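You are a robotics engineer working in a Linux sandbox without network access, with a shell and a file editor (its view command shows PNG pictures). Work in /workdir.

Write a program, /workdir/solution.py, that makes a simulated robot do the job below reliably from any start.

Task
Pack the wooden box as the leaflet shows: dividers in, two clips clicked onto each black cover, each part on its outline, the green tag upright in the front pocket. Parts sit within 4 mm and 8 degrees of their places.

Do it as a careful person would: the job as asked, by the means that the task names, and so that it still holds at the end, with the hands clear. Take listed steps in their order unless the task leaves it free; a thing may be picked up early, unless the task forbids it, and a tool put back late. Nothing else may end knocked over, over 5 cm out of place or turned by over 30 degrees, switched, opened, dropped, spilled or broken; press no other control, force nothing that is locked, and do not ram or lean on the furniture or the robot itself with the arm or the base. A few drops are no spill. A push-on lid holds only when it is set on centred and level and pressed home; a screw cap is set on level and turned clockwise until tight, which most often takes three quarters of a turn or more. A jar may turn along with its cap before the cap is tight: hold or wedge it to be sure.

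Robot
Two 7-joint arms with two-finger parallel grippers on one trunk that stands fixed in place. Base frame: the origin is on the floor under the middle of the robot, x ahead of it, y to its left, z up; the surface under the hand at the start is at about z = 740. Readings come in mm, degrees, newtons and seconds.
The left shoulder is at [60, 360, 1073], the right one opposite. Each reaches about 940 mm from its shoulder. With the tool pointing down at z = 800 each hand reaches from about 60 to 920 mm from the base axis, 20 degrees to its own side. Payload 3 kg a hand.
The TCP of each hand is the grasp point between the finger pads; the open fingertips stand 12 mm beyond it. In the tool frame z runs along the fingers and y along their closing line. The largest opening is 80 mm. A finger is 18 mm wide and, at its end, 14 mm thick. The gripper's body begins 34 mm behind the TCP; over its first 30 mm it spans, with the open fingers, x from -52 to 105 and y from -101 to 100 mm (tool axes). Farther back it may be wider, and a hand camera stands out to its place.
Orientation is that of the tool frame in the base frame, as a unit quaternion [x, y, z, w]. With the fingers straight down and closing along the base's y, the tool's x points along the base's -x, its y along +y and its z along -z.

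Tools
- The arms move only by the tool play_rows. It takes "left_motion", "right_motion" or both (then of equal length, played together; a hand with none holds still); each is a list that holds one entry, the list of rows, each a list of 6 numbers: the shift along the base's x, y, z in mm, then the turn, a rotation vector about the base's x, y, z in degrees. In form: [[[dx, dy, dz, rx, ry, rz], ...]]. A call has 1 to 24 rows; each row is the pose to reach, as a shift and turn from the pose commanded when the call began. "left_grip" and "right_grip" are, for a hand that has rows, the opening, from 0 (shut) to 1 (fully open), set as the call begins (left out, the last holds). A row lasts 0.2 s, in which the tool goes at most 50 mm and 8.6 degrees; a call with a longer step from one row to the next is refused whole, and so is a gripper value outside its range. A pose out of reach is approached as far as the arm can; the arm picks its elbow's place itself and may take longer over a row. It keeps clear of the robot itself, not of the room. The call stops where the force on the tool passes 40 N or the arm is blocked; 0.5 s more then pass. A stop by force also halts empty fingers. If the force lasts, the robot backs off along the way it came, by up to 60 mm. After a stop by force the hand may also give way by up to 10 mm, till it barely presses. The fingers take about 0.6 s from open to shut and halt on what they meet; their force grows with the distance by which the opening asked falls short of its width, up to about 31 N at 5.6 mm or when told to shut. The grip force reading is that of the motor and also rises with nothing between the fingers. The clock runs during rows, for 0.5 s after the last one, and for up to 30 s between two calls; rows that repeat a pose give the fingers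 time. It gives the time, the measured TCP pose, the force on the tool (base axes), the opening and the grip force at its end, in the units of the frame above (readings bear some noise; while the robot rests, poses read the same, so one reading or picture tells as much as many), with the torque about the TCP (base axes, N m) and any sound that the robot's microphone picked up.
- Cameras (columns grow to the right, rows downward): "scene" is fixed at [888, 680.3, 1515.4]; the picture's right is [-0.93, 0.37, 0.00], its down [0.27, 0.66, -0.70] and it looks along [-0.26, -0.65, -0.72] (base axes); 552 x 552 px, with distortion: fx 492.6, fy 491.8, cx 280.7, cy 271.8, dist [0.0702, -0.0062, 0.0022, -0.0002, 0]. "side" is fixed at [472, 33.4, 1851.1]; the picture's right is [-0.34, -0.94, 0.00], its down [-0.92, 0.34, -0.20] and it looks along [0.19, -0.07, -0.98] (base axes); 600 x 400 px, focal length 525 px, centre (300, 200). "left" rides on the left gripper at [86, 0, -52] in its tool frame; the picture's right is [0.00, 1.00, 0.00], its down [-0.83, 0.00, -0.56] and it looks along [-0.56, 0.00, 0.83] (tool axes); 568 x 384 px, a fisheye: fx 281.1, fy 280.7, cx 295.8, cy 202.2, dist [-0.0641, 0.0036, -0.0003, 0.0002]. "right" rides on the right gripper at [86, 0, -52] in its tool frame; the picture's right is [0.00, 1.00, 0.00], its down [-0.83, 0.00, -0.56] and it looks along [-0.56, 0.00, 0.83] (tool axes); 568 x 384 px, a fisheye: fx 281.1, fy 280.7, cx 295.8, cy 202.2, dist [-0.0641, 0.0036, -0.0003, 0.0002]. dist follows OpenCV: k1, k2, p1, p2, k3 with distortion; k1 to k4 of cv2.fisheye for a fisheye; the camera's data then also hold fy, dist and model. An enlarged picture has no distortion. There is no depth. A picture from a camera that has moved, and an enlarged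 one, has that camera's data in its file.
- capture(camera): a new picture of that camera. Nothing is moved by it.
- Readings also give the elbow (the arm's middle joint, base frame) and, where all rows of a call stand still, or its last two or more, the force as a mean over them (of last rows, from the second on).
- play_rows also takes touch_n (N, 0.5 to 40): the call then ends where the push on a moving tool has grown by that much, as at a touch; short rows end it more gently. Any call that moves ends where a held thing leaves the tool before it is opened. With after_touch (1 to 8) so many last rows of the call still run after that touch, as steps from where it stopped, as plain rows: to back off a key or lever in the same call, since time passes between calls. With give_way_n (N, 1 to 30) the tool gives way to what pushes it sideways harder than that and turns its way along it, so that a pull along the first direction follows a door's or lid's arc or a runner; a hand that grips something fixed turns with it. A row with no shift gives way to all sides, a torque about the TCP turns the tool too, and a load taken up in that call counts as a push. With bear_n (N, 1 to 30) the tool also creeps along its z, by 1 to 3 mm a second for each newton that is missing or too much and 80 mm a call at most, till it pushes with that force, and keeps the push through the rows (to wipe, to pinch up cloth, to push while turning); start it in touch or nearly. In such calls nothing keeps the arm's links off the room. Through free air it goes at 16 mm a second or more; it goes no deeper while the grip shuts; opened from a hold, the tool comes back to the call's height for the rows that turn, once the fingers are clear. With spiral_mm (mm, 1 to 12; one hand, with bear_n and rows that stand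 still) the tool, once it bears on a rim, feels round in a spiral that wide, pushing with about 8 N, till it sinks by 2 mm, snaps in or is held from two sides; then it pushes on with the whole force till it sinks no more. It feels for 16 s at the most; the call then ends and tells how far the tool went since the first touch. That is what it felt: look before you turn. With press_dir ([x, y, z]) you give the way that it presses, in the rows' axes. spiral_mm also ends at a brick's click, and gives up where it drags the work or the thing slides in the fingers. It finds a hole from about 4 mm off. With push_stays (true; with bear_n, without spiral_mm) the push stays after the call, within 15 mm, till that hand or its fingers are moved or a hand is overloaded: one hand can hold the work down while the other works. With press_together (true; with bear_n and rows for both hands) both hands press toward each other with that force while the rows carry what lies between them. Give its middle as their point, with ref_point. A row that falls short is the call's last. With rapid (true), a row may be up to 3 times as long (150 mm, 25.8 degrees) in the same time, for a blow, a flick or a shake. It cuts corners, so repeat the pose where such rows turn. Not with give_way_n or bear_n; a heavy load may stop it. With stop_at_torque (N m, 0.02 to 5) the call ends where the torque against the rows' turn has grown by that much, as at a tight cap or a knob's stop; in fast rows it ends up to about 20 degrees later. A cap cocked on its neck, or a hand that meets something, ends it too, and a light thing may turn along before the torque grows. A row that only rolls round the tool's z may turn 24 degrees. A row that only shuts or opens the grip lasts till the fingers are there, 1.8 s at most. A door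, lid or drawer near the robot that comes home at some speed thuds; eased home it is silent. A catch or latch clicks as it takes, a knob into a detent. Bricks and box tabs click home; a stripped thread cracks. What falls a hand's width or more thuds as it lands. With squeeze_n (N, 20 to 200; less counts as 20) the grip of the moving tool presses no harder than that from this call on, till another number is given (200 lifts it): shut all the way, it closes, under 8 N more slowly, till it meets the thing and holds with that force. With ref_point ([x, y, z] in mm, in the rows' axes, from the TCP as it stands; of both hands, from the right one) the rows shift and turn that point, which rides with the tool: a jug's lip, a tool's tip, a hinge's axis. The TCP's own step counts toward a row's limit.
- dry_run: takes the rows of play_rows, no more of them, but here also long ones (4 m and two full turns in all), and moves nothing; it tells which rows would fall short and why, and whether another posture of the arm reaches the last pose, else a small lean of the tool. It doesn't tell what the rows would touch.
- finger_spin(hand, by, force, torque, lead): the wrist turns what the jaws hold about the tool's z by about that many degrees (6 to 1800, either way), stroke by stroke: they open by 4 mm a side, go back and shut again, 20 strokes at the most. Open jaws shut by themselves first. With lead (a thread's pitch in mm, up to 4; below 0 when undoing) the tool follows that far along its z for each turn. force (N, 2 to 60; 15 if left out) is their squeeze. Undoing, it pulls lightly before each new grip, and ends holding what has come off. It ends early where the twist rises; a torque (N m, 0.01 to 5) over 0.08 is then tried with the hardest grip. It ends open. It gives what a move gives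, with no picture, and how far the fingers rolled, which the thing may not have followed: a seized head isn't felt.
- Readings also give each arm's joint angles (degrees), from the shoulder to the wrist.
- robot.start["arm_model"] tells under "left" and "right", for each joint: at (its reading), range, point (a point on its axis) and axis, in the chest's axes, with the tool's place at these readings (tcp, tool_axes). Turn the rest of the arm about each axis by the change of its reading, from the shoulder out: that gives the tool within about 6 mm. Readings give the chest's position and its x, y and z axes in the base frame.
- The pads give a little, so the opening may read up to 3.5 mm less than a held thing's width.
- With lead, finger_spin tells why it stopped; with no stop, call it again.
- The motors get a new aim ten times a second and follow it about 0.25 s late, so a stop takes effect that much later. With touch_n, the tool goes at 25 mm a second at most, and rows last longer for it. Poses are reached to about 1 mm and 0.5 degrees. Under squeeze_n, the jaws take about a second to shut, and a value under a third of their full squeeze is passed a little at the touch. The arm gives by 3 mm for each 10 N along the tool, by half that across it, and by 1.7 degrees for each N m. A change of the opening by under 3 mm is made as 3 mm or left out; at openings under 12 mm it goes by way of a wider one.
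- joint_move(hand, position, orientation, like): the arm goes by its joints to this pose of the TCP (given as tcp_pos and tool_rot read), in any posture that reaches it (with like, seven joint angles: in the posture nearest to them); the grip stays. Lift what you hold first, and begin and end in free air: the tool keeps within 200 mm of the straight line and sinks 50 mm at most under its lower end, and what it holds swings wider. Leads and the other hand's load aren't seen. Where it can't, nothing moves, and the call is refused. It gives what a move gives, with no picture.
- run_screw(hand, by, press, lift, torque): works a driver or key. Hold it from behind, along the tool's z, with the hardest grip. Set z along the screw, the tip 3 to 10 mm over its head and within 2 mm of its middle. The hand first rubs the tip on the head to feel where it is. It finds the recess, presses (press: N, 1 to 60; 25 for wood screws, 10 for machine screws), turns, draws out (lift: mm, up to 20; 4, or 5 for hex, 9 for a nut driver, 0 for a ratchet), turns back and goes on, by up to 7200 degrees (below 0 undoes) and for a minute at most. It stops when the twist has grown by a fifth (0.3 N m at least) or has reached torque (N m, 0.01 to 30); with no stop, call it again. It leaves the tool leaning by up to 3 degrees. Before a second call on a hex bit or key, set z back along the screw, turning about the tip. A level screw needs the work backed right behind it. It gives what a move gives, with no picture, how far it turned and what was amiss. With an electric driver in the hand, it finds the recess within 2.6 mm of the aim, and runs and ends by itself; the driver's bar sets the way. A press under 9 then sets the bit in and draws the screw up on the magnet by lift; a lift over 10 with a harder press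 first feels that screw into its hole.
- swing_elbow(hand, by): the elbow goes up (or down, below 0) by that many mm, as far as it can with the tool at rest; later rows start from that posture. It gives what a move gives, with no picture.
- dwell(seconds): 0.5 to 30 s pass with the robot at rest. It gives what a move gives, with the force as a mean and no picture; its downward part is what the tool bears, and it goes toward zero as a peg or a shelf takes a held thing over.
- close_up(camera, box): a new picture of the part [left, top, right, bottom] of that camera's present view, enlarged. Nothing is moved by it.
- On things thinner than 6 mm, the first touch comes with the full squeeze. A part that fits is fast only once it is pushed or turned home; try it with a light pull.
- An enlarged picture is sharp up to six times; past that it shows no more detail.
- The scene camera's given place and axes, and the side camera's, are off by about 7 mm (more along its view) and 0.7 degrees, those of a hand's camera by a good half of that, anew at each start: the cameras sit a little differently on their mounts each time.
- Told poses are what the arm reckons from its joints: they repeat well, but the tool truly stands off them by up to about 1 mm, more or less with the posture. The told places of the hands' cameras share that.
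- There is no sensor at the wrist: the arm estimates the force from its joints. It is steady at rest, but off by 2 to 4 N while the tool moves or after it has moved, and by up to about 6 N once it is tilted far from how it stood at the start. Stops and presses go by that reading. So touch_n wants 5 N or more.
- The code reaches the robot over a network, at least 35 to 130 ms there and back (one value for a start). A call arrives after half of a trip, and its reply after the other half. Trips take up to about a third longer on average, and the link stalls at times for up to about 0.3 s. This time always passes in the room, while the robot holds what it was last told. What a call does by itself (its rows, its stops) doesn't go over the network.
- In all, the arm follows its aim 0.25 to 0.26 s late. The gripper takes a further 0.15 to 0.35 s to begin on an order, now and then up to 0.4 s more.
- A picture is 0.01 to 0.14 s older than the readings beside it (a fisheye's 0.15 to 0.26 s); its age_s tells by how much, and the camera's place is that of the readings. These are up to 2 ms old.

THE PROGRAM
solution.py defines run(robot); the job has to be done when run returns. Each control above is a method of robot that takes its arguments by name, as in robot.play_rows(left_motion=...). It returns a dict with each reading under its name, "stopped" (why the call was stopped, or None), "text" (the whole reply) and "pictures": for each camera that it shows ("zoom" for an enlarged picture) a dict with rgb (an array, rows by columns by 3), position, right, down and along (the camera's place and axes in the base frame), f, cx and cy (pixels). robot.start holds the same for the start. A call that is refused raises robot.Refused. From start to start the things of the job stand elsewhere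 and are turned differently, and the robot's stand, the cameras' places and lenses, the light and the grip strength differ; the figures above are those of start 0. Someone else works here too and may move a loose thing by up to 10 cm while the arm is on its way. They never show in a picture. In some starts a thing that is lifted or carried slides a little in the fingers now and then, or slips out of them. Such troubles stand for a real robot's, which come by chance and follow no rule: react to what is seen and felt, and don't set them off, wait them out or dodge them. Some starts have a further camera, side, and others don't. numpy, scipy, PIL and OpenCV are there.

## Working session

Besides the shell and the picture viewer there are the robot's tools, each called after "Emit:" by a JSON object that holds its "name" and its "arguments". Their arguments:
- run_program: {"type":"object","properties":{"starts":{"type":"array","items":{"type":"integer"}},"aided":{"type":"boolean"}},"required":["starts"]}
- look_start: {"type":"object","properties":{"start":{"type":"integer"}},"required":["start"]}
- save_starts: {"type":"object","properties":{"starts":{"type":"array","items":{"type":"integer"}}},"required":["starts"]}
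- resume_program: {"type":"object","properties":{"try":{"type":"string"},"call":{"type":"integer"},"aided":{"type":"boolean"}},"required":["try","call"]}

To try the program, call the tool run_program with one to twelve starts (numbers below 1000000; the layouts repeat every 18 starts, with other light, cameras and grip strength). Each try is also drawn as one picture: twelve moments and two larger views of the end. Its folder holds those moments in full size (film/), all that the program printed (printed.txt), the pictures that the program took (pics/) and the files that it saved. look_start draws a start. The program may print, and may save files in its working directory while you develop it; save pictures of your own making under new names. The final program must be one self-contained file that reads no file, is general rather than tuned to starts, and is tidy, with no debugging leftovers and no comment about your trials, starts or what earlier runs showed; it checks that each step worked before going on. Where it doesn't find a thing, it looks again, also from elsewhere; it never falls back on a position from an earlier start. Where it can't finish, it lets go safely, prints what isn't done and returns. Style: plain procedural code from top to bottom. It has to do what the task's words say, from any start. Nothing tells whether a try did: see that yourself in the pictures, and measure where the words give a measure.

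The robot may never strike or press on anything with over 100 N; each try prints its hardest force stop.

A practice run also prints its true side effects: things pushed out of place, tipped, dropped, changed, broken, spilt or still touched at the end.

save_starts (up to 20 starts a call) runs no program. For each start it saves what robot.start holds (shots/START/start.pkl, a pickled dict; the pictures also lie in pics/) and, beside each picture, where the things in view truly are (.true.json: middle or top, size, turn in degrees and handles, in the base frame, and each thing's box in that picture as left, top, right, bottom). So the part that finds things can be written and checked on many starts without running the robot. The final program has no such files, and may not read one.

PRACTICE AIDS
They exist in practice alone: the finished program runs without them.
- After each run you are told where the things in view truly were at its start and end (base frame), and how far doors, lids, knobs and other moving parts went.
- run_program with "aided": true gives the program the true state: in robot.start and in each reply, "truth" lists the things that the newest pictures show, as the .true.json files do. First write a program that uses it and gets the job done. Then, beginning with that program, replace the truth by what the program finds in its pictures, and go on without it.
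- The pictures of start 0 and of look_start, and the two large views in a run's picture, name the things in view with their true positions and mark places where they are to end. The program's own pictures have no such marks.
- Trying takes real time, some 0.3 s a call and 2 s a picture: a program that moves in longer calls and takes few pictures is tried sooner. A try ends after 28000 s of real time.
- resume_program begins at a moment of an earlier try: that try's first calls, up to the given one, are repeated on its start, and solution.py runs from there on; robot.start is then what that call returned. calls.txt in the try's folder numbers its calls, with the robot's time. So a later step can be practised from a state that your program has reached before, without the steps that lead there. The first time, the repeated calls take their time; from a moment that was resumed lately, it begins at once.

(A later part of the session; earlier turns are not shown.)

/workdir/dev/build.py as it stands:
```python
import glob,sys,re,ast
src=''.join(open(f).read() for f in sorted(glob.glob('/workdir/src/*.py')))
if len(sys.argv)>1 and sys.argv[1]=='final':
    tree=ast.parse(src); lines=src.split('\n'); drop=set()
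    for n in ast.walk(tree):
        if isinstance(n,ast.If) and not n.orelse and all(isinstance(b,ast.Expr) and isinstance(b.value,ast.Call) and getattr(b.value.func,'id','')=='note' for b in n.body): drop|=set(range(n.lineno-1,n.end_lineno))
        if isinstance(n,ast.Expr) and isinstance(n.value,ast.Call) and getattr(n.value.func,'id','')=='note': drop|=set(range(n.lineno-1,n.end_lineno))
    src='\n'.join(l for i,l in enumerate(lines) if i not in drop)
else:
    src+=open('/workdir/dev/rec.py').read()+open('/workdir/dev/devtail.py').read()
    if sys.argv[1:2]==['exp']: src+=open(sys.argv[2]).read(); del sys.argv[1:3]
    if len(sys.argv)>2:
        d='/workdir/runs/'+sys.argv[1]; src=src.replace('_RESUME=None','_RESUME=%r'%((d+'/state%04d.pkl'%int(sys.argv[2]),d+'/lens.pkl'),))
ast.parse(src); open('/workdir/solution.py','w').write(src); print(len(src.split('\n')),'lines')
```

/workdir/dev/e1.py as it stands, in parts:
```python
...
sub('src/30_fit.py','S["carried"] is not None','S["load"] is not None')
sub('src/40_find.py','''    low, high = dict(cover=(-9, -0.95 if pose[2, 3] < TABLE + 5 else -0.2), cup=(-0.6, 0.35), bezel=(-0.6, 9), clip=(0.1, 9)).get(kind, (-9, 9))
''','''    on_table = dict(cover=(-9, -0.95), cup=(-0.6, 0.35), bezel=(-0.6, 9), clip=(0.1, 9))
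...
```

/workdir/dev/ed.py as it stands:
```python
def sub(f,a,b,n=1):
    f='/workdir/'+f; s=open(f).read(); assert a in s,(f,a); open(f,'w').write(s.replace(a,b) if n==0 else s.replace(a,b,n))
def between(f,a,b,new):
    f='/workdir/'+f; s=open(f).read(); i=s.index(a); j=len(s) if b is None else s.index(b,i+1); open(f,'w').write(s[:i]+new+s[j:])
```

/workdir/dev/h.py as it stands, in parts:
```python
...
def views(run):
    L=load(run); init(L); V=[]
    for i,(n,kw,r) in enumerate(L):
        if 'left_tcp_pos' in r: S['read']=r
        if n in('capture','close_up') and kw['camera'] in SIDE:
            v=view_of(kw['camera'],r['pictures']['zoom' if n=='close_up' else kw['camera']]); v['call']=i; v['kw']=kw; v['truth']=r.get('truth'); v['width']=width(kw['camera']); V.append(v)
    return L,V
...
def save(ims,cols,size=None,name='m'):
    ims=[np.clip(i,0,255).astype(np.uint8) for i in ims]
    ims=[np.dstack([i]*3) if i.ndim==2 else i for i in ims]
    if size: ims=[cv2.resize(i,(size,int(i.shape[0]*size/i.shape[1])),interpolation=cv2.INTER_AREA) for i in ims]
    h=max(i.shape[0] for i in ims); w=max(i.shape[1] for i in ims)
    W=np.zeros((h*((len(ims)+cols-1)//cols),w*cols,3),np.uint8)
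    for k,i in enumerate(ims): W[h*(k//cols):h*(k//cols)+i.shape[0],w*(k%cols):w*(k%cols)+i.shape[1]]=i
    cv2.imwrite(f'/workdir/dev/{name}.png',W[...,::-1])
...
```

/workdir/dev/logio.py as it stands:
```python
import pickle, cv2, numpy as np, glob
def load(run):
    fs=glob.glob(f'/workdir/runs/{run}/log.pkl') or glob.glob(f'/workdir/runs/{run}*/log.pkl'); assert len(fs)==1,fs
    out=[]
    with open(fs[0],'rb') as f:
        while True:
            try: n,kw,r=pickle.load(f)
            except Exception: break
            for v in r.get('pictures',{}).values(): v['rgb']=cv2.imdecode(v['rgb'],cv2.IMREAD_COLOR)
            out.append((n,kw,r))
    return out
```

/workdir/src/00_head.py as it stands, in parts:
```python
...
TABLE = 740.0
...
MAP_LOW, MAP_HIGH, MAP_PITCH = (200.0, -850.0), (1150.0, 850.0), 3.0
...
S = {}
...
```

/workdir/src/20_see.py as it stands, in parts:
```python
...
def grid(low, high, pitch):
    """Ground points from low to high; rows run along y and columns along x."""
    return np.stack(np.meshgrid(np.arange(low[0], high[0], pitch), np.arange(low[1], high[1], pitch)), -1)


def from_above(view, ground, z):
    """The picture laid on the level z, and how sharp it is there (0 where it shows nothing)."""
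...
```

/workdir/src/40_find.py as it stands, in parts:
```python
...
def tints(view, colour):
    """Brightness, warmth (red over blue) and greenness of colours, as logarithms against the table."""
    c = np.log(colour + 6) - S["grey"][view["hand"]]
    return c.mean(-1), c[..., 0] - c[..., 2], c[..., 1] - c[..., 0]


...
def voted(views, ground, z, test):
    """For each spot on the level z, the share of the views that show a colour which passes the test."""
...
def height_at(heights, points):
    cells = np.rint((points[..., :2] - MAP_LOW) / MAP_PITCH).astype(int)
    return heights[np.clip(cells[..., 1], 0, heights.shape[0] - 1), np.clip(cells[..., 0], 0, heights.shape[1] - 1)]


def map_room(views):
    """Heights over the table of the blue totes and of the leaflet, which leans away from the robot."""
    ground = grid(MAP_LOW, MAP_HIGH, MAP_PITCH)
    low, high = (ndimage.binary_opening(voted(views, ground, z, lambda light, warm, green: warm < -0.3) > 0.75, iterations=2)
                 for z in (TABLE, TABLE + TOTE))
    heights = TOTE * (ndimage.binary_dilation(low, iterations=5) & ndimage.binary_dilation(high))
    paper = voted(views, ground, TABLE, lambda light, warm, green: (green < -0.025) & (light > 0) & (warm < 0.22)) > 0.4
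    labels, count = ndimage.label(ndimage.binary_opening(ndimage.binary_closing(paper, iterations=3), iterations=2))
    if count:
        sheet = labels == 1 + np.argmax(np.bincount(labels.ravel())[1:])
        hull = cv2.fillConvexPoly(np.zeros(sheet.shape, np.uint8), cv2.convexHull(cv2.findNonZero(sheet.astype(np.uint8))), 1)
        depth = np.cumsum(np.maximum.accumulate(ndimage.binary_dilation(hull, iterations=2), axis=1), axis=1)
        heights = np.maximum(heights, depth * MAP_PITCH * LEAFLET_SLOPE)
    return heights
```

View /workdir/dev/m.png

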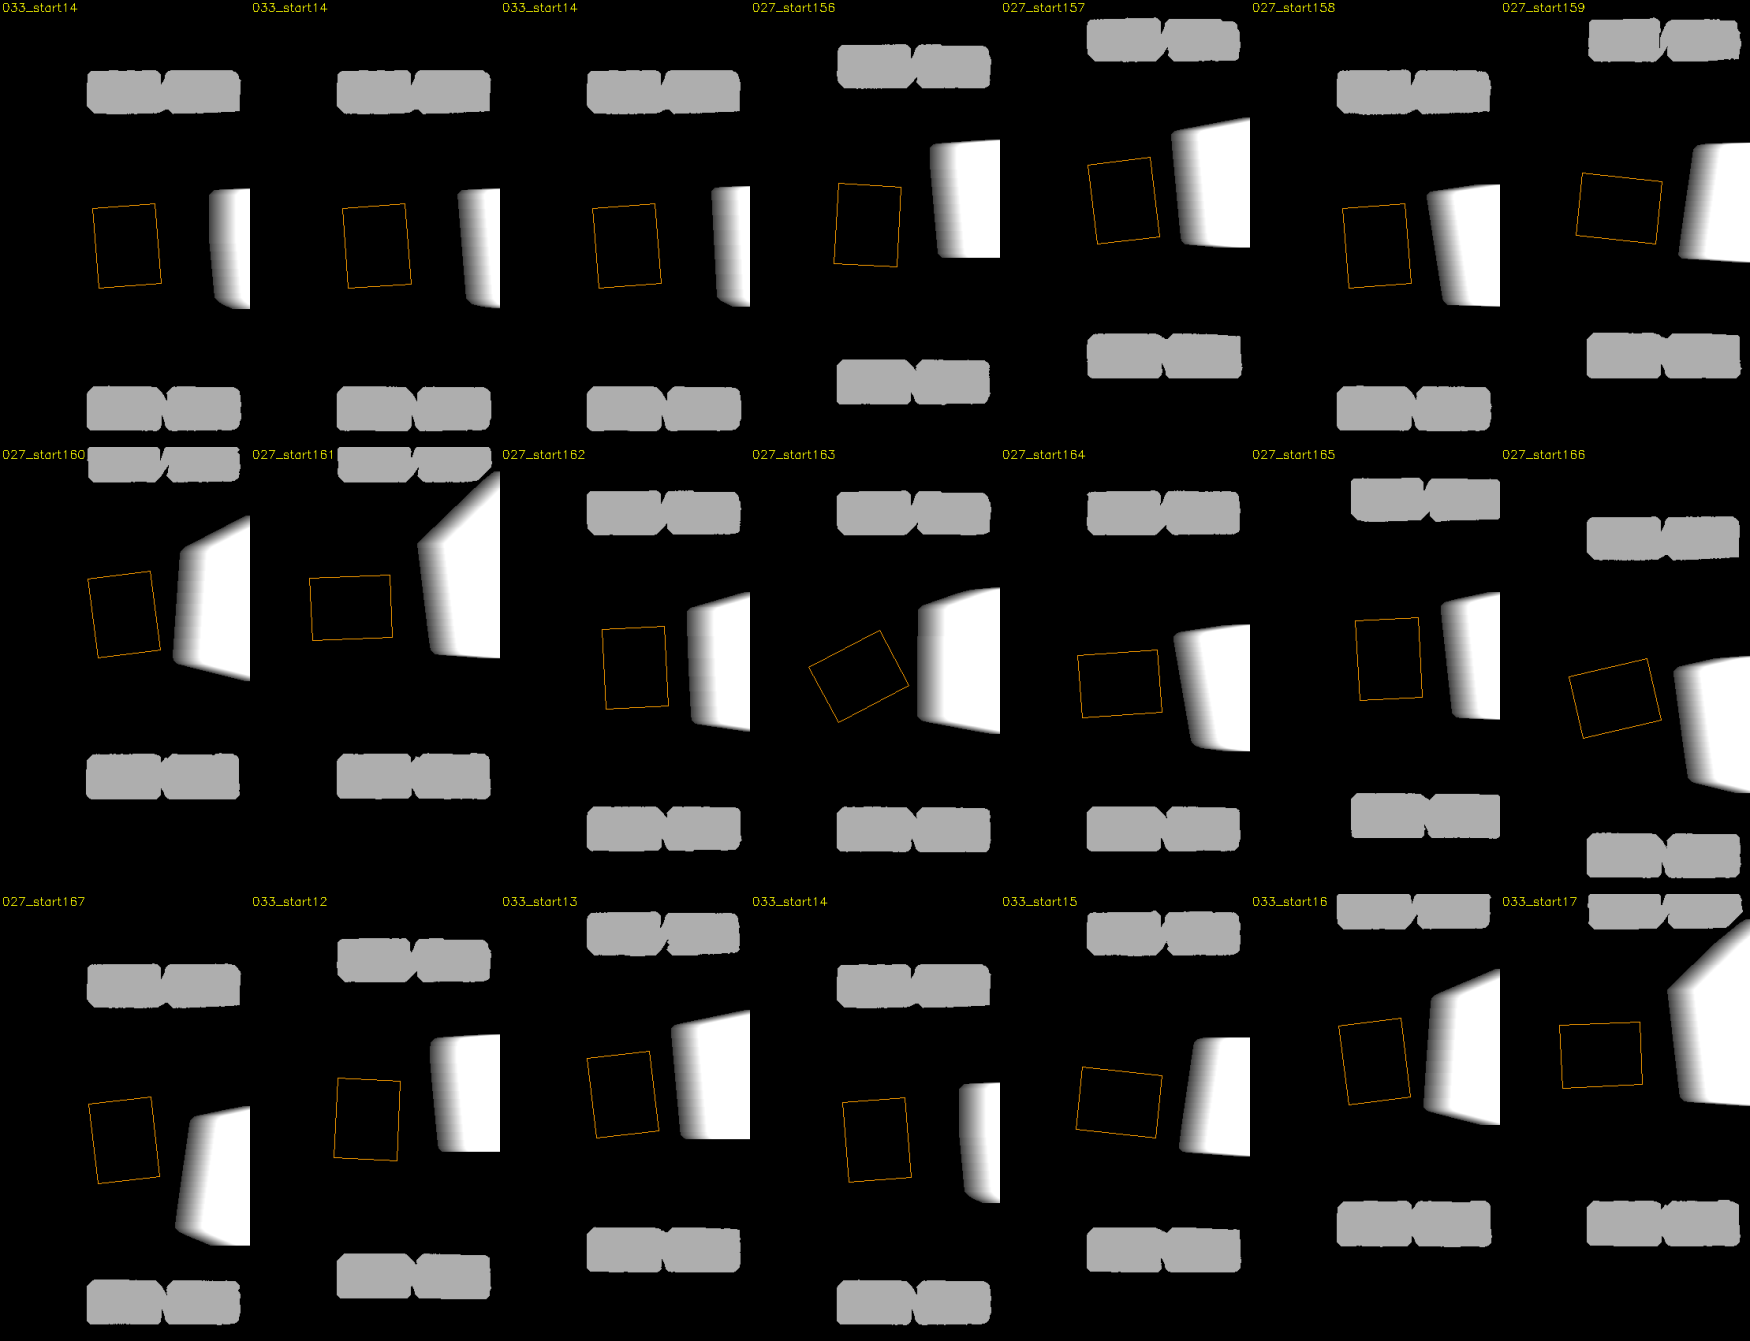

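```bash
cd /workdir/dev; ls ../runs | cut -d_ -f1 | uniq -c | tr '\n' ' '; cat > t38.py <<'E'
from h import *
from logio import load
import os
def sweepviews(run):
    f=f'/tmp/sw_{run}.pkl'
    if os.path.exists(f): return pickle.load(open(f,'rb'))
    L,V=views(run); V=[v for v in V if not v['kw'].get('box')][:12]
    st=pickle.load(open(sorted(glob.glob(f'/workdir/runs/{run}/state*.pkl'))[0],'rb')); S.update(st)
    ground=grid((700,-700),(1150,700),3.0); out=[]
    for v in V:
        c,sh=from_above(v,ground,TABLE); out.append((np.array(tints(v,cv2.blur(c,(2,2)))).astype(np.float16),sh.astype(np.float16)))
    r=dict(t=out,box=st['box'],room=st['room']); pickle.dump(r,open(f,'wb')); return r
if __name__=='__main__':
    ims=[]
    for run in('033_start14','027_start158','033_start12'):
        r=sweepviews(run); T=sum(t.astype(float)*s for t,s in r['t'])/(sum(s.astype(float) for t,s in r['t'])+1e-4)
        vote=lambda f:sum(f(*t.astype(float))*s.astype(float) for t,s in r['t'])/(sum(s.astype(float) for t,s in r['t'])+1e-4)
        ims+=[128+T[0]*200,128+T[1]*500,128+T[2]*1500,255*vote(lambda l,w,g:(g<-0.025)&(l>0)&(w<0.22))]
    save(ims,12)
E
python t38.py
```

```text
      1 002       1 003       1 004       1 005       2 006       1 007       1 008       1 009       1 010       1 011      10 012       1 013       1 014      12 015      12 016       1 017      10 018       6 019       1 020       6 021      12 022       1 023      12 024       1 025      12 026      12 027       6 028       8 029       1 030       1 031       1 032       6 033 
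```

View /workdir/dev/m.png

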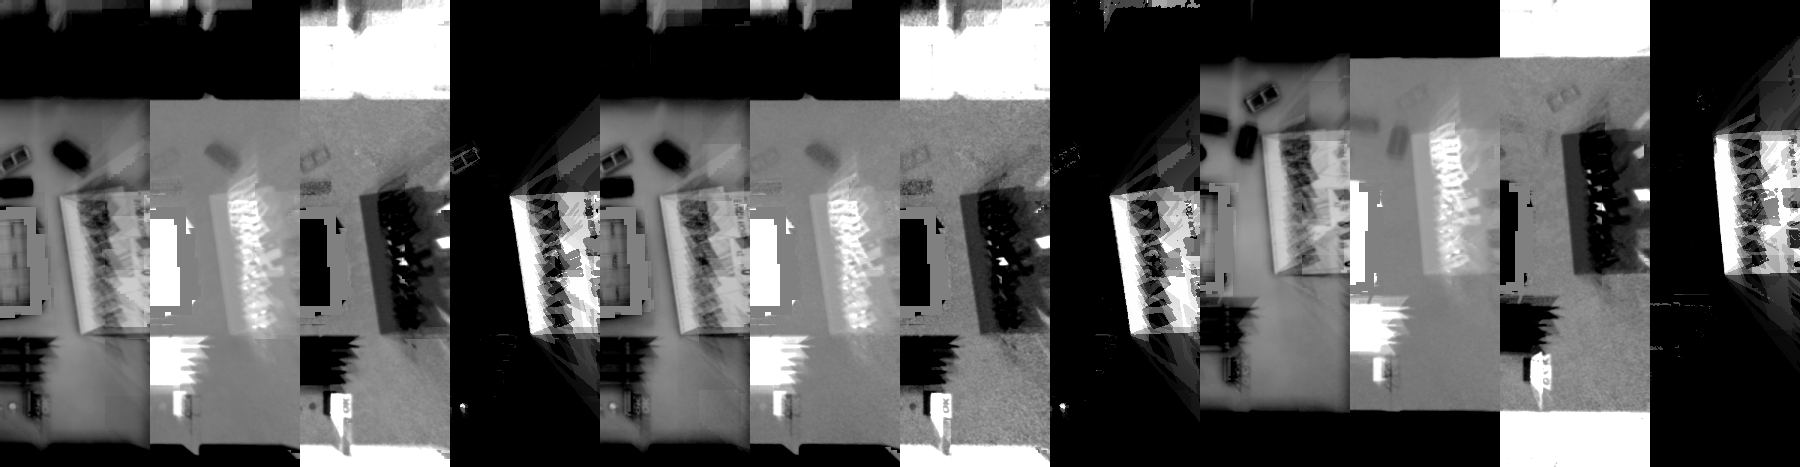

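```bash
cd /workdir/dev; cat > t39.py <<'E'
from h import *
import logio
from multiprocessing import Pool
def head(run,n=34):
    out=[]; f=open(f'/workdir/runs/{run}/log.pkl','rb')
    for _ in range(n):
        name,kw,r=pickle.load(f)
        for p in r.get('pictures',{}).values(): p['rgb']=cv2.imdecode(p['rgb'],1)
        out.append((name,kw,r))
    return out
def one(run):
    import h
    h.load=lambda run:head(run)
    L,V=h.views(run); V=[v for v in V if not v['kw'].get('box')][:12]
    st=pickle.load(open(sorted(glob.glob(f'/workdir/runs/{run}/state*.pkl'))[0],'rb')); S.update(st)
    ground=grid(MAP_LOW,MAP_HIGH,MAP_PITCH)
    paper=voted(V,ground,TABLE,lambda light, warm, green: (green < -0.025) & (light > 0) & (warm < 0.22))>0.4
    labels,count=ndimage.label(ndimage.binary_opening(ndimage.binary_closing(paper, iterations=3), iterations=2))
    sizes=np.bincount(labels.ravel())[1:]; o=np.argsort(-sizes)[:4]
    return run,paper,[(int(sizes[k]),ground[labels==k+1].mean(0).round().astype(int).tolist()) for k in o if sizes[k]>60]
if __name__=='__main__':
    cv2.setNumThreads(1)
    runs=[r.split('/')[-1] for p in('021','022','024','026','027','028','029','033') for r in sorted(glob.glob(f'/workdir/runs/{p}_*'))]
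    with Pool(2) as P: R=P.map(one,runs)
    pickle.dump(R,open('/tmp/paper.pkl','wb'))
    for run,_,c in R:
        if len(c)!=1: print(run,c)
    print(len(R),min(c[0][0] for _,_,c in R))
E
cat logio.py; time python t39.py
```

```text
import pickle, cv2, numpy as np, glob
def load(run):
    fs=glob.glob(f'/workdir/runs/{run}/log.pkl') or glob.glob(f'/workdir/runs/{run}*/log.pkl'); assert len(fs)==1,fs
    out=[]
    with open(fs[0],'rb') as f:
        while True:
            try: n,kw,r=pickle.load(f)
            except Exception: break
            for v in r.get('pictures',{}).values(): v['rgb']=cv2.imdecode(v['rgb'],cv2.IMREAD_COLOR)
            out.append((n,kw,r))
    return out
021_start0 [(8371, [1039, -19]), (544, [664, -799]), (84, [242, -453])]
021_start10 [(8859, [1024, -18]), (99, [547, -824])]
021_start4 [(7429, [1072, 202]), (3476, [931, 212]), (172, [244, -222])]
021_start7 [(9165, [1034, -71]), (93, [246, -217])]
022_start144 [(8745, [1039, -24]), (982, [684, -801]), (886, [545, -802]), (403, [397, -807])]
022_start145 [(13331, [1005, -32]), (103, [245, -265])]
022_start146 [(9579, [1029, 64]), (205, [1071, -827]), (150, [244, -218])]
022_start148 [(6848, [1076, 177]), (3257, [927, 201]), (2612, [341, -703]), (105, [245, -220])]
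022_start149 [(9987, [1022, 253]), (5431, [389, -746]), (93, [246, -61]), (71, [246, -224])]
022_start150 [(7337, [1039, 122]), (188, [254, 648]), (143, [266, -80])]
022_start151 [(9611, [1030, -67]), (73, [244, -649])]
022_start152 [(9717, [1016, -88]), (1114, [338, -817]), (198, [517, -816]), (93, [246, -640])]
022_start153 [(9734, [1017, -121]), (1613, [392, -816]), (1228, [418, 806]), (186, [247, 112])]
022_start154 [(8862, [1025, -11]), (327, [241, -228]), (242, [540, -821]), (98, [244, -84])]
022_start155 [(10783, [1015, -193]), (291, [1089, -517])]
024_start0 [(8424, [1038, -17]), (438, [662, -797]), (66, [246, -258])]
024_start10 [(9267, [1026, -14]), (71, [546, -824])]
024_start11 [(10686, [1011, -204]), (268, [1085, -513]), (76, [1132, -2])]
024_start2 [(10381, [1026, 56]), (113, [247, 120]), (96, [246, -217])]
024_start4 [(10729, [1024, 196]), (225, [1107, 503]), (179, [245, -223]), (99, [246, -61])]
024_start5 [(10165, [1023, 245]), (3240, [679, -746]), (2453, [968, -796]), (1064, [547, -801])]
024_start6 [(7334, [1040, 116]), (119, [266, -86]), (116, [249, 656])]
024_start7 [(9295, [1033, -71]), (164, [244, -635]), (129, [244, -222]), (75, [246, -60])]
024_start8 [(9304, [1019, -87]), (1023, [420, -819])]
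024_start9 [(9657, [1015, -123]), (93, [246, -226])]
026_start13 [(10577, [1015, -161]), (177, [1088, -492]), (130, [243, -245])]
026_start14 [(8749, [1030, 85]), (121, [246, -58])]
026_start17 [(11649, [1010, -310]), (7086, [477, 775]), (907, [1092, -669]), (312, [241, -52])]
026_start18 [(9172, [1038, -12]), (76, [1009, -206])]
026_start19 [(14310, [1005, -37]), (3649, [580, -794]), (2129, [974, -804]), (207, [243, 106])]
026_start21 [(6828, [1045, -48]), (98, [570, -828])]
026_start22 [(6793, [1071, 199]), (3081, [925, 196]), (353, [1085, 492]), (178, [242, -61])]
026_start23 [(10161, [1024, 242]), (336, [239, -227]), (292, [239, -62]), (110, [238, 651])]
027_start156 [(9295, [1026, -90]), (549, [540, -811]), (185, [320, -700]), (83, [391, -802])]
027_start157 [(10709, [1015, -155]), (484, [1102, -482])]
027_start158 [(8650, [1029, 77]), (5135, [342, -724]), (4375, [1005, -772]), (283, [268, 818])]
027_start159 [(8449, [1026, -59]), (1662, [395, 805]), (1481, [399, -817]), (304, [240, -468])]
027_start160 [(10785, [1017, -245]), (6295, [525, 775]), (70, [949, 818])]
027_start161 [(13023, [1018, -351]), (156, [243, -59]), (146, [243, -231]), (93, [246, -640])]
027_start163 [(13495, [1007, -35]), (64, [246, -223])]
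027_start164 [(9813, [1027, 61]), (118, [546, -818]), (109, [245, -232])]
027_start165 [(7052, [1045, -49]), (1127, [331, -791]), (727, [275, -226]), (662, [987, -829])]
027_start166 [(10363, [1021, 208]), (114, [682, -822]), (102, [1081, 504])]
028_start0 [(8489, [1038, -18]), (490, [662, -797]), (88, [246, -263]), (78, [243, -451])]
028_start2 [(10540, [1027, 57]), (434, [1080, -824]), (137, [248, -218]), (130, [248, 121])]
028_start4 [(10688, [1024, 197]), (213, [1108, 502]), (164, [244, -221]), (81, [389, -763])]
028_start5 [(10330, [1022, 247]), (4270, [644, -763]), (1718, [946, -805]), (452, [264, -627])]
029_start10 [(9336, [1025, -14]), (106, [548, -826])]
029_start11 [(10655, [1010, -201]), (296, [1087, -515]), (70, [1133, -2])]
029_start13 [(10729, [1016, -160]), (159, [1091, -491]), (142, [244, -240]), (124, [374, -809])]
029_start6 [(7189, [1039, 112]), (119, [266, -85]), (94, [248, 652])]
029_start7 [(9253, [1034, -71]), (93, [246, -217]), (73, [246, -60]), (72, [246, -636])]
029_start8 [(9365, [1019, -90]), (1053, [421, -818])]
029_start9 [(9803, [1015, -121]), (86, [246, -228])]
033_start13 [(10721, [1016, -159]), (223, [1096, -494]), (152, [243, -244])]
033_start14 [(5311, [1085, 83]), (3361, [945, 91]), (96, [246, -58])]
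033_start17 [(12645, [1017, -341]), (7070, [485, 778]), (318, [238, -220]), (308, [239, -50])]
74 5311
real	0m20.738s
user	0m33.348s
sys	0m3.480s
```

```bash
cd /workdir; cat > /tmp/e.py <<'E'
import sys; sys.path.insert(0,'/workdir/dev')
from ed import *
sub('src/40_find.py','''    """Heights over the table of the blue totes and of the leaflet, which leans away from the robot."""''','''    """Heights over the table of the blue totes and of the leaflet, which stands behind the box and leans away from it."""''')
sub('src/40_find.py','''    labels, count = ndimage.label(ndimage.binary_opening(ndimage.binary_closing(paper, iterations=3), iterations=2))
    if count:
        sheet = labels == 1 + np.argmax(np.bincount(labels.ravel())[1:])
        hull = cv2.fillConvexPoly(np.zeros(sheet.shape, np.uint8), cv2.convexHull(cv2.findNonZero(sheet.astype(np.uint8))), 1)
''','''    paper &= (ground[..., 0] > S["box"][0, 3]) & (np.abs(ground[..., 1] - S["box"][1, 3]) < 500)
    labels, _ = ndimage.label(ndimage.binary_opening(ndimage.binary_closing(paper, iterations=3), iterations=2))
    sheet = ((labels > 0) & (np.bincount(labels.ravel())[labels] > 1000)).astype(np.uint8)
    if sheet.any():
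        hull = cv2.fillConvexPoly(np.zeros_like(sheet), cv2.convexHull(cv2.findNonZero(sheet)), 1)
''')
E
python /tmp/e.py; cd dev; cat > t40.py <<'E'
from h import *
import h
from t39 import head
from multiprocessing import Pool
def one(run):
    h.load=lambda run:head(run)
    L,V=h.views(run); V=[v for v in V if not v['kw'].get('box')][:12]
    st=pickle.load(open(sorted(glob.glob(f'/workdir/runs/{run}/state*.pkl'))[0],'rb')); S.update(st)
    room=map_room(V); y=S['box'][1,3]
    xs=np.arange(700,1140,3.)
    front=[xs[np.argmax(height_at(room,np.c_[xs,0*xs+y+dy])>0)] for dy in(-60,60)]
    return run,front,int(((room>0)!=(st['room']>0)).sum()),room
if __name__=='__main__':
    cv2.setNumThreads(1)
    runs=[r.split('/')[-1] for p in('021','022','024','026','027','028','029','033') for r in sorted(glob.glob(f'/workdir/runs/{p}_*'))]
    with Pool(2) as P: R=P.map(one,runs)
    by={}
    for run,f,n,_ in R: by.setdefault(int(run.split('start')[1])%18,[]).append((*map(int,f),n))
    for k in sorted(by): print(k,by[k])
E
python t40.py; cd ..; python dev/build.py final; awk 'length($0)>132 {print FILENAME":"FNR": "length($0)}' src/*.py | wc -l
```

```text
0 [(913, 919, 0), (913, 919, 0), (913, 919, 0), (913, 919, 0), (913, 919, 0), (913, 919, 0)]
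1 [(835, 832, 0), (835, 832, 0), (835, 832, 0), (835, 835, 0), (835, 832, 0)]
2 [(877, 898, 0), (877, 898, 0), (877, 898, 0), (877, 898, 0), (877, 898, 0)]
3 [(937, 952, 0), (940, 952, 0), (937, 952, 0), (940, 952, 0), (937, 952, 0), (940, 952, 0)]
4 [(865, 880, 5623), (865, 880, 5777), (865, 880, 0), (865, 880, 5094), (865, 880, 0), (865, 880, 0)]
5 [(919, 901, 0), (919, 904, 0), (919, 901, 0), (919, 901, 0), (919, 901, 0)]
6 [(925, 934, 0), (925, 934, 0), (925, 934, 0)]
7 [(895, 922, 0), (895, 922, 0), (895, 922, 0), (895, 922, 0)]
8 [(886, 880, 0), (886, 880, 0), (886, 880, 0)]
9 [(883, 868, 0), (883, 868, 0), (883, 868, 0)]
10 [(913, 889, 0), (913, 889, 0), (913, 889, 0), (913, 889, 0)]
11 [(871, 874, 0), (871, 871, 0), (871, 871, 0)]
12 [(898, 910, 0), (898, 910, 0), (898, 910, 0), (898, 910, 0)]
13 [(865, 877, 0), (868, 877, 0), (865, 877, 0), (865, 877, 0)]
14 [(892, 910, 0), (892, 910, 0), (892, 910, 4985)]
15 [(910, 892, 0), (913, 895, 0), (910, 892, 0), (910, 895, 0)]
16 [(874, 865, 0), (871, 862, 0), (874, 865, 0)]
17 [(856, 871, 0), (856, 871, 60), (856, 871, 37)]
2101 lines
41
```

```bash
cd /workdir; awk 'length($0)>130 && $0 !~ /note\(/ {print FILENAME":"FNR":"$0}' src/*.py; python - <<'E'
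import ast,collections
src=open('/workdir/solution.py').read(); t=ast.parse(src)
loads=collections.Counter(n.id for n in ast.walk(t) if isinstance(n,ast.Name) and isinstance(n.ctx,ast.Load))
for n in t.body:
    if isinstance(n,(ast.FunctionDef,ast.ClassDef)) and not loads[n.name]: print('unused',n.name)
    if isinstance(n,ast.Assign):
        for m in ast.walk(n):
            if isinstance(m,ast.Name) and isinstance(m.ctx,ast.Store) and not loads[m.id]: print('unused const',m.id)
    if isinstance(n,(ast.Import,ast.ImportFrom)):
        for a in n.names:
            if not loads[a.asname or a.name]: print('unused import',a.name)
    if isinstance(n,ast.FunctionDef):
        l={m.id for m in ast.walk(n) if isinstance(m,ast.Name) and isinstance(m.ctx,ast.Load)}
        s={m.id for m in ast.walk(n) if isinstance(m,ast.Name) and isinstance(m.ctx,ast.Store)}|{a.arg for a in n.args.args}
        if s-l-{'_'}: print(n.name,s-l-{'_'})
E
```

```text
src/00_head.py:51:    clip=[[(r, r, r, z) for r, z in piece] for piece in (((7.6, 0), (8, 6)), ((9.8, 5), (9.8, 6.4)), ((5, 5), (5.9, 11), (5.9, 19.5), (2.8, 24)))])
src/00_head.py:61:MATERIAL = dict(long=BROWN, short=BROWN, tag=((-2.0, 1.0), (-0.4, 0.5), (-1.5, -0.1)), cover=((-9.0, -0.5), (-0.15, 0.18), (-0.1, 0.3)),
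src/10_arm.py:53:    return min(ARM_LENGTH - np.hypot(np.linalg.norm(d - height * pose[:3, 2]) - 88, height), np.linalg.norm((wrist - PARKED[OTHER[hand]])[:2]) - 285)
src/20_see.py:18:    return dict(picture, hand=hand, tool=framed(tool_pose(hand)[:3, 3], axes), blocks=blocks, colour=picture["rgb"].astype(np.float32))
src/30_fit.py:106:        rows.append(edges[[all(cv2.pointPolygonTest(other, spot, True) < -0.3 for other in others) for spot in flat(edges[:, :3]).tolist()]])
src/30_fit.py:110:            rows += [strokes([(x + side, 0, low), (x + side, 0, high)], ANY, 2), strokes([(x - side, 0, high), (x - side, 0, low)], ANY, 2)]
src/30_fit.py:118:        rows = [ring(*BOX_SEAM, 0, RIM, LINE, gap=8), ring(*BOX_INNER, 0, RIM, ANY, gap=12), ring(*BOX_OUTER, 0, RIM, ANY, gap=12)]
src/30_fit.py:122:        return np.vstack(rows + [ring(22.3, 47.3, 4, 0, LINE, STEPS[step][1], 6) for step in steps_left() if STEPS[step][0] in COLUMN])
src/40_find.py:120:    rows = [np.array(tints(view, sample(view["colour"], project(view, points)[None])[0]))[:, sees(view, points)] for view in views]
src/40_find.py:152:    rims = placed(pose, [np.vstack([ring(r, r, r, SOCKET_TOP, ANY, (0, y), r / 5)[:, :3] for y in SOCKETS]) for r in np.arange(6.5, 15)])
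src/40_find.py:192:    maps = np.dstack([edge_field(views, ground, foot + level), cv2.dilate(colour, np.ones((3, 3)))]).astype(np.float32) * ~taken[..., None]
src/40_find.py:194:    beyond = np.array([(side * (SIZE[kind][0] / 2 + d), 0) for side in (-1, 1) for d in (10, 16, 22, 28) if kind in PLATES]).reshape(-1, 2)
src/40_find.py:198:        return np.vstack([np.c_[-np.cos(angles), -np.sin(angles), np.ones(len(edges))] / len(edges), np.tile([0, 0, -0.05], (len(beyond), 1))])
src/45_fallen.py:44:            for score, x, y, yaw in matches(marks[..., None], ground, np.vstack([inner, outer])[:, :2], lambda yaw: weights, some, 3, 15):
src/45_fallen.py:122:            near = max(best_views(views, middle, 3), best_views(views, np.maximum(middle, [-np.inf, -np.inf, TABLE + FLOOR + RIM]), 3), key=len)
src/45_fallen.py:128:    found = [(score - 0.08 * sum(np.linalg.norm(middle_of(kind, pose) - p) < 25 for p in S["empty"]), pose) for score, pose in found
src/50_plan.py:24:    return [grip(np.array([4, 0, 12]) + lying(CLIP_SIDE)[:3, :3].T @ placed(pose_at([0, 0, 0], yaw), [off, 0, 0]), yaw, 31, 30, 19, 0 if off or yaw % 18 else 24,
src/50_plan.py:29:    "long": [grip((x, 0, 32), 0, 30, 20, 4, 16, 40, cost=abs(x)) for x in (0, -24, 24)] + flat_grips((-133, -108, -86, -63, 0, 63, 86, 108, 133)),
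src/50_plan.py:30:    "short": [grip((-30, 0, 32), 0, 30, 20, 4, 16, 40), grip((30, 0, 32), 0, 30, 20, 4, 16, 40, cost=8)] + flat_grips((-100, -76, -52, 0, 52, 76, 100)),
src/50_plan.py:34:           + [grip(tips, yaw, 26, 20, 4, rest=rest) for tips, rest in (((-17, 0, 22), SIDEWAYS), ((0, 0, 13), UPTURNED)) for yaw in (0, 180)],
src/50_plan.py:35:    "cover": [grip((0, 0, 7), 90, 0, 0, 11.5, 8, 13, hold=20), grip((0, 0, 4), 90, 58, 54, 42, 38, 13, cost=20)] + sideways_grips(14)
src/50_plan.py:39:           + [grip((-4, y, 15), yaw, 46, 42, 30, 16, rest=CUP_SIDE, cost=10 - abs(y) / 4) for y in (-32, 0, 32) for yaw in (-90, 90)]
src/50_plan.py:103:    return blocks + [block_of(thing["kind"], thing["pose"]) for thing in S["things"] if but is None or (thing is not but and thing["on"] is not but)]
src/50_plan.py:212:        spots = [pose_at([x, y, TABLE], yaw) @ lie for x, y in grid((360, middle - 400), (720, middle + 420), 40).reshape(-1, 2) for yaw in yaws]
src/50_plan.py:215:    for spot in sorted(spots, key=lambda spot: np.linalg.norm((spot - thing["pose"])[:2, 3]) + np.linalg.norm((spot - S["box"])[:2, 3])):
src/50_plan.py:227:        cost, twin, _ = easiest(key[0], as_resting(kind, spot, way["rest"]), way, key[2], way[opening], blocks, block_of(kind, spot))
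src/50_plan.py:288:        if standing and puts and min((base_cost(kind, key) + picks[key][0] + puts[key][0] for key in picks if key in puts), default=np.inf) > 70:
src/50_plan.py:297:            jobs.append(dict(option, cost=base_cost(kind, key) + cost + option["onward"], thing=thing, hand=key[0], way=GRIPS[kind][key[1]],
src/50_plan.py:342:    return min((base_cost(kind, key) + 3 * hold[0] + perched for key, hold in holds_at(kind, pose, blocks, True).items()), default=np.inf)
src/50_plan.py:346:    """For a thing that no grip gets at: the hand, the tool pose that presses on it, the direction and the motions toward free room."""
src/50_plan.py:356:            while left and not all(np.isfinite(strain(left[0][1], moved @ left[0][2], 0, blocks, own)) for moved in motions[::-1]):
src/60_do.py:93:        views += [look_from(hand, tool_at([x + shift, SIDE[hand] * (y - shift), TABLE + z], 0, pitch)) for x, y, z, pitch in spots]
src/60_do.py:121:    """A loose thing: `step` is the one it is packed by, `on` the cover it is clicked onto, `sure` whether it was seen from all round."""
src/60_do.py:136:        taken = [(thing["pose"], SIZE[thing["kind"]][:2] / 2 + (14 if thing["kind"] in PLATES and thing["step"] is None else 3)) for thing in S["things"]]
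src/60_do.py:138:            found = [pose for pose in find(kind, views, middle - 190, middle + 190, TABLE + FLOOR, taken) if covers(*box, pose[:3, 3])]
src/60_do.py:249:    good = good and shown > 0.3 and whole_length(kind, found, [view]) and (kind != "cover" or socket_contrast(found, [view]) >= PLAIN)
src/60_do.py:271:    spreads = ([0.8, 0.7, 0.5, 0.5, 0, 0], [0.8, 0.7, 4, 0.5, 0, 0]) if kind == "clip" else ([0.1, 0.7, 0.1, tip, 0.1, 0.7], [1.5, 0.7, 5, tip, 4, 0.7])
src/60_do.py:384:    stages = [pressed] + list(itertools.takewhile(lambda stage: gap_to(placed(stage, np.vstack([BODY, finger_points(0)])), blocks) > -1,
src/60_do.py:403:    poses = [pose_at([0, 0, 8]) @ nudge([0, 0, 0, 0, swing, 0]) @ pose_at([0, 0, -8]) @ load["pose"] for swing in np.arange(-30, 30.1, 0.5)]
src/60_do.py:664:    """Try once to bring a thing one stage nearer to its place for this step, first one that is in the way there; False if there is no way."""
src/70_run.py:9:             tried=[], empty=[], attempts=[0] * len(STEPS), clicked=set(), room=np.zeros(grid(MAP_LOW, MAP_HIGH, MAP_PITCH).shape[:2]))
coloured {'light'}
find_socket {'shown'}
unused run
```

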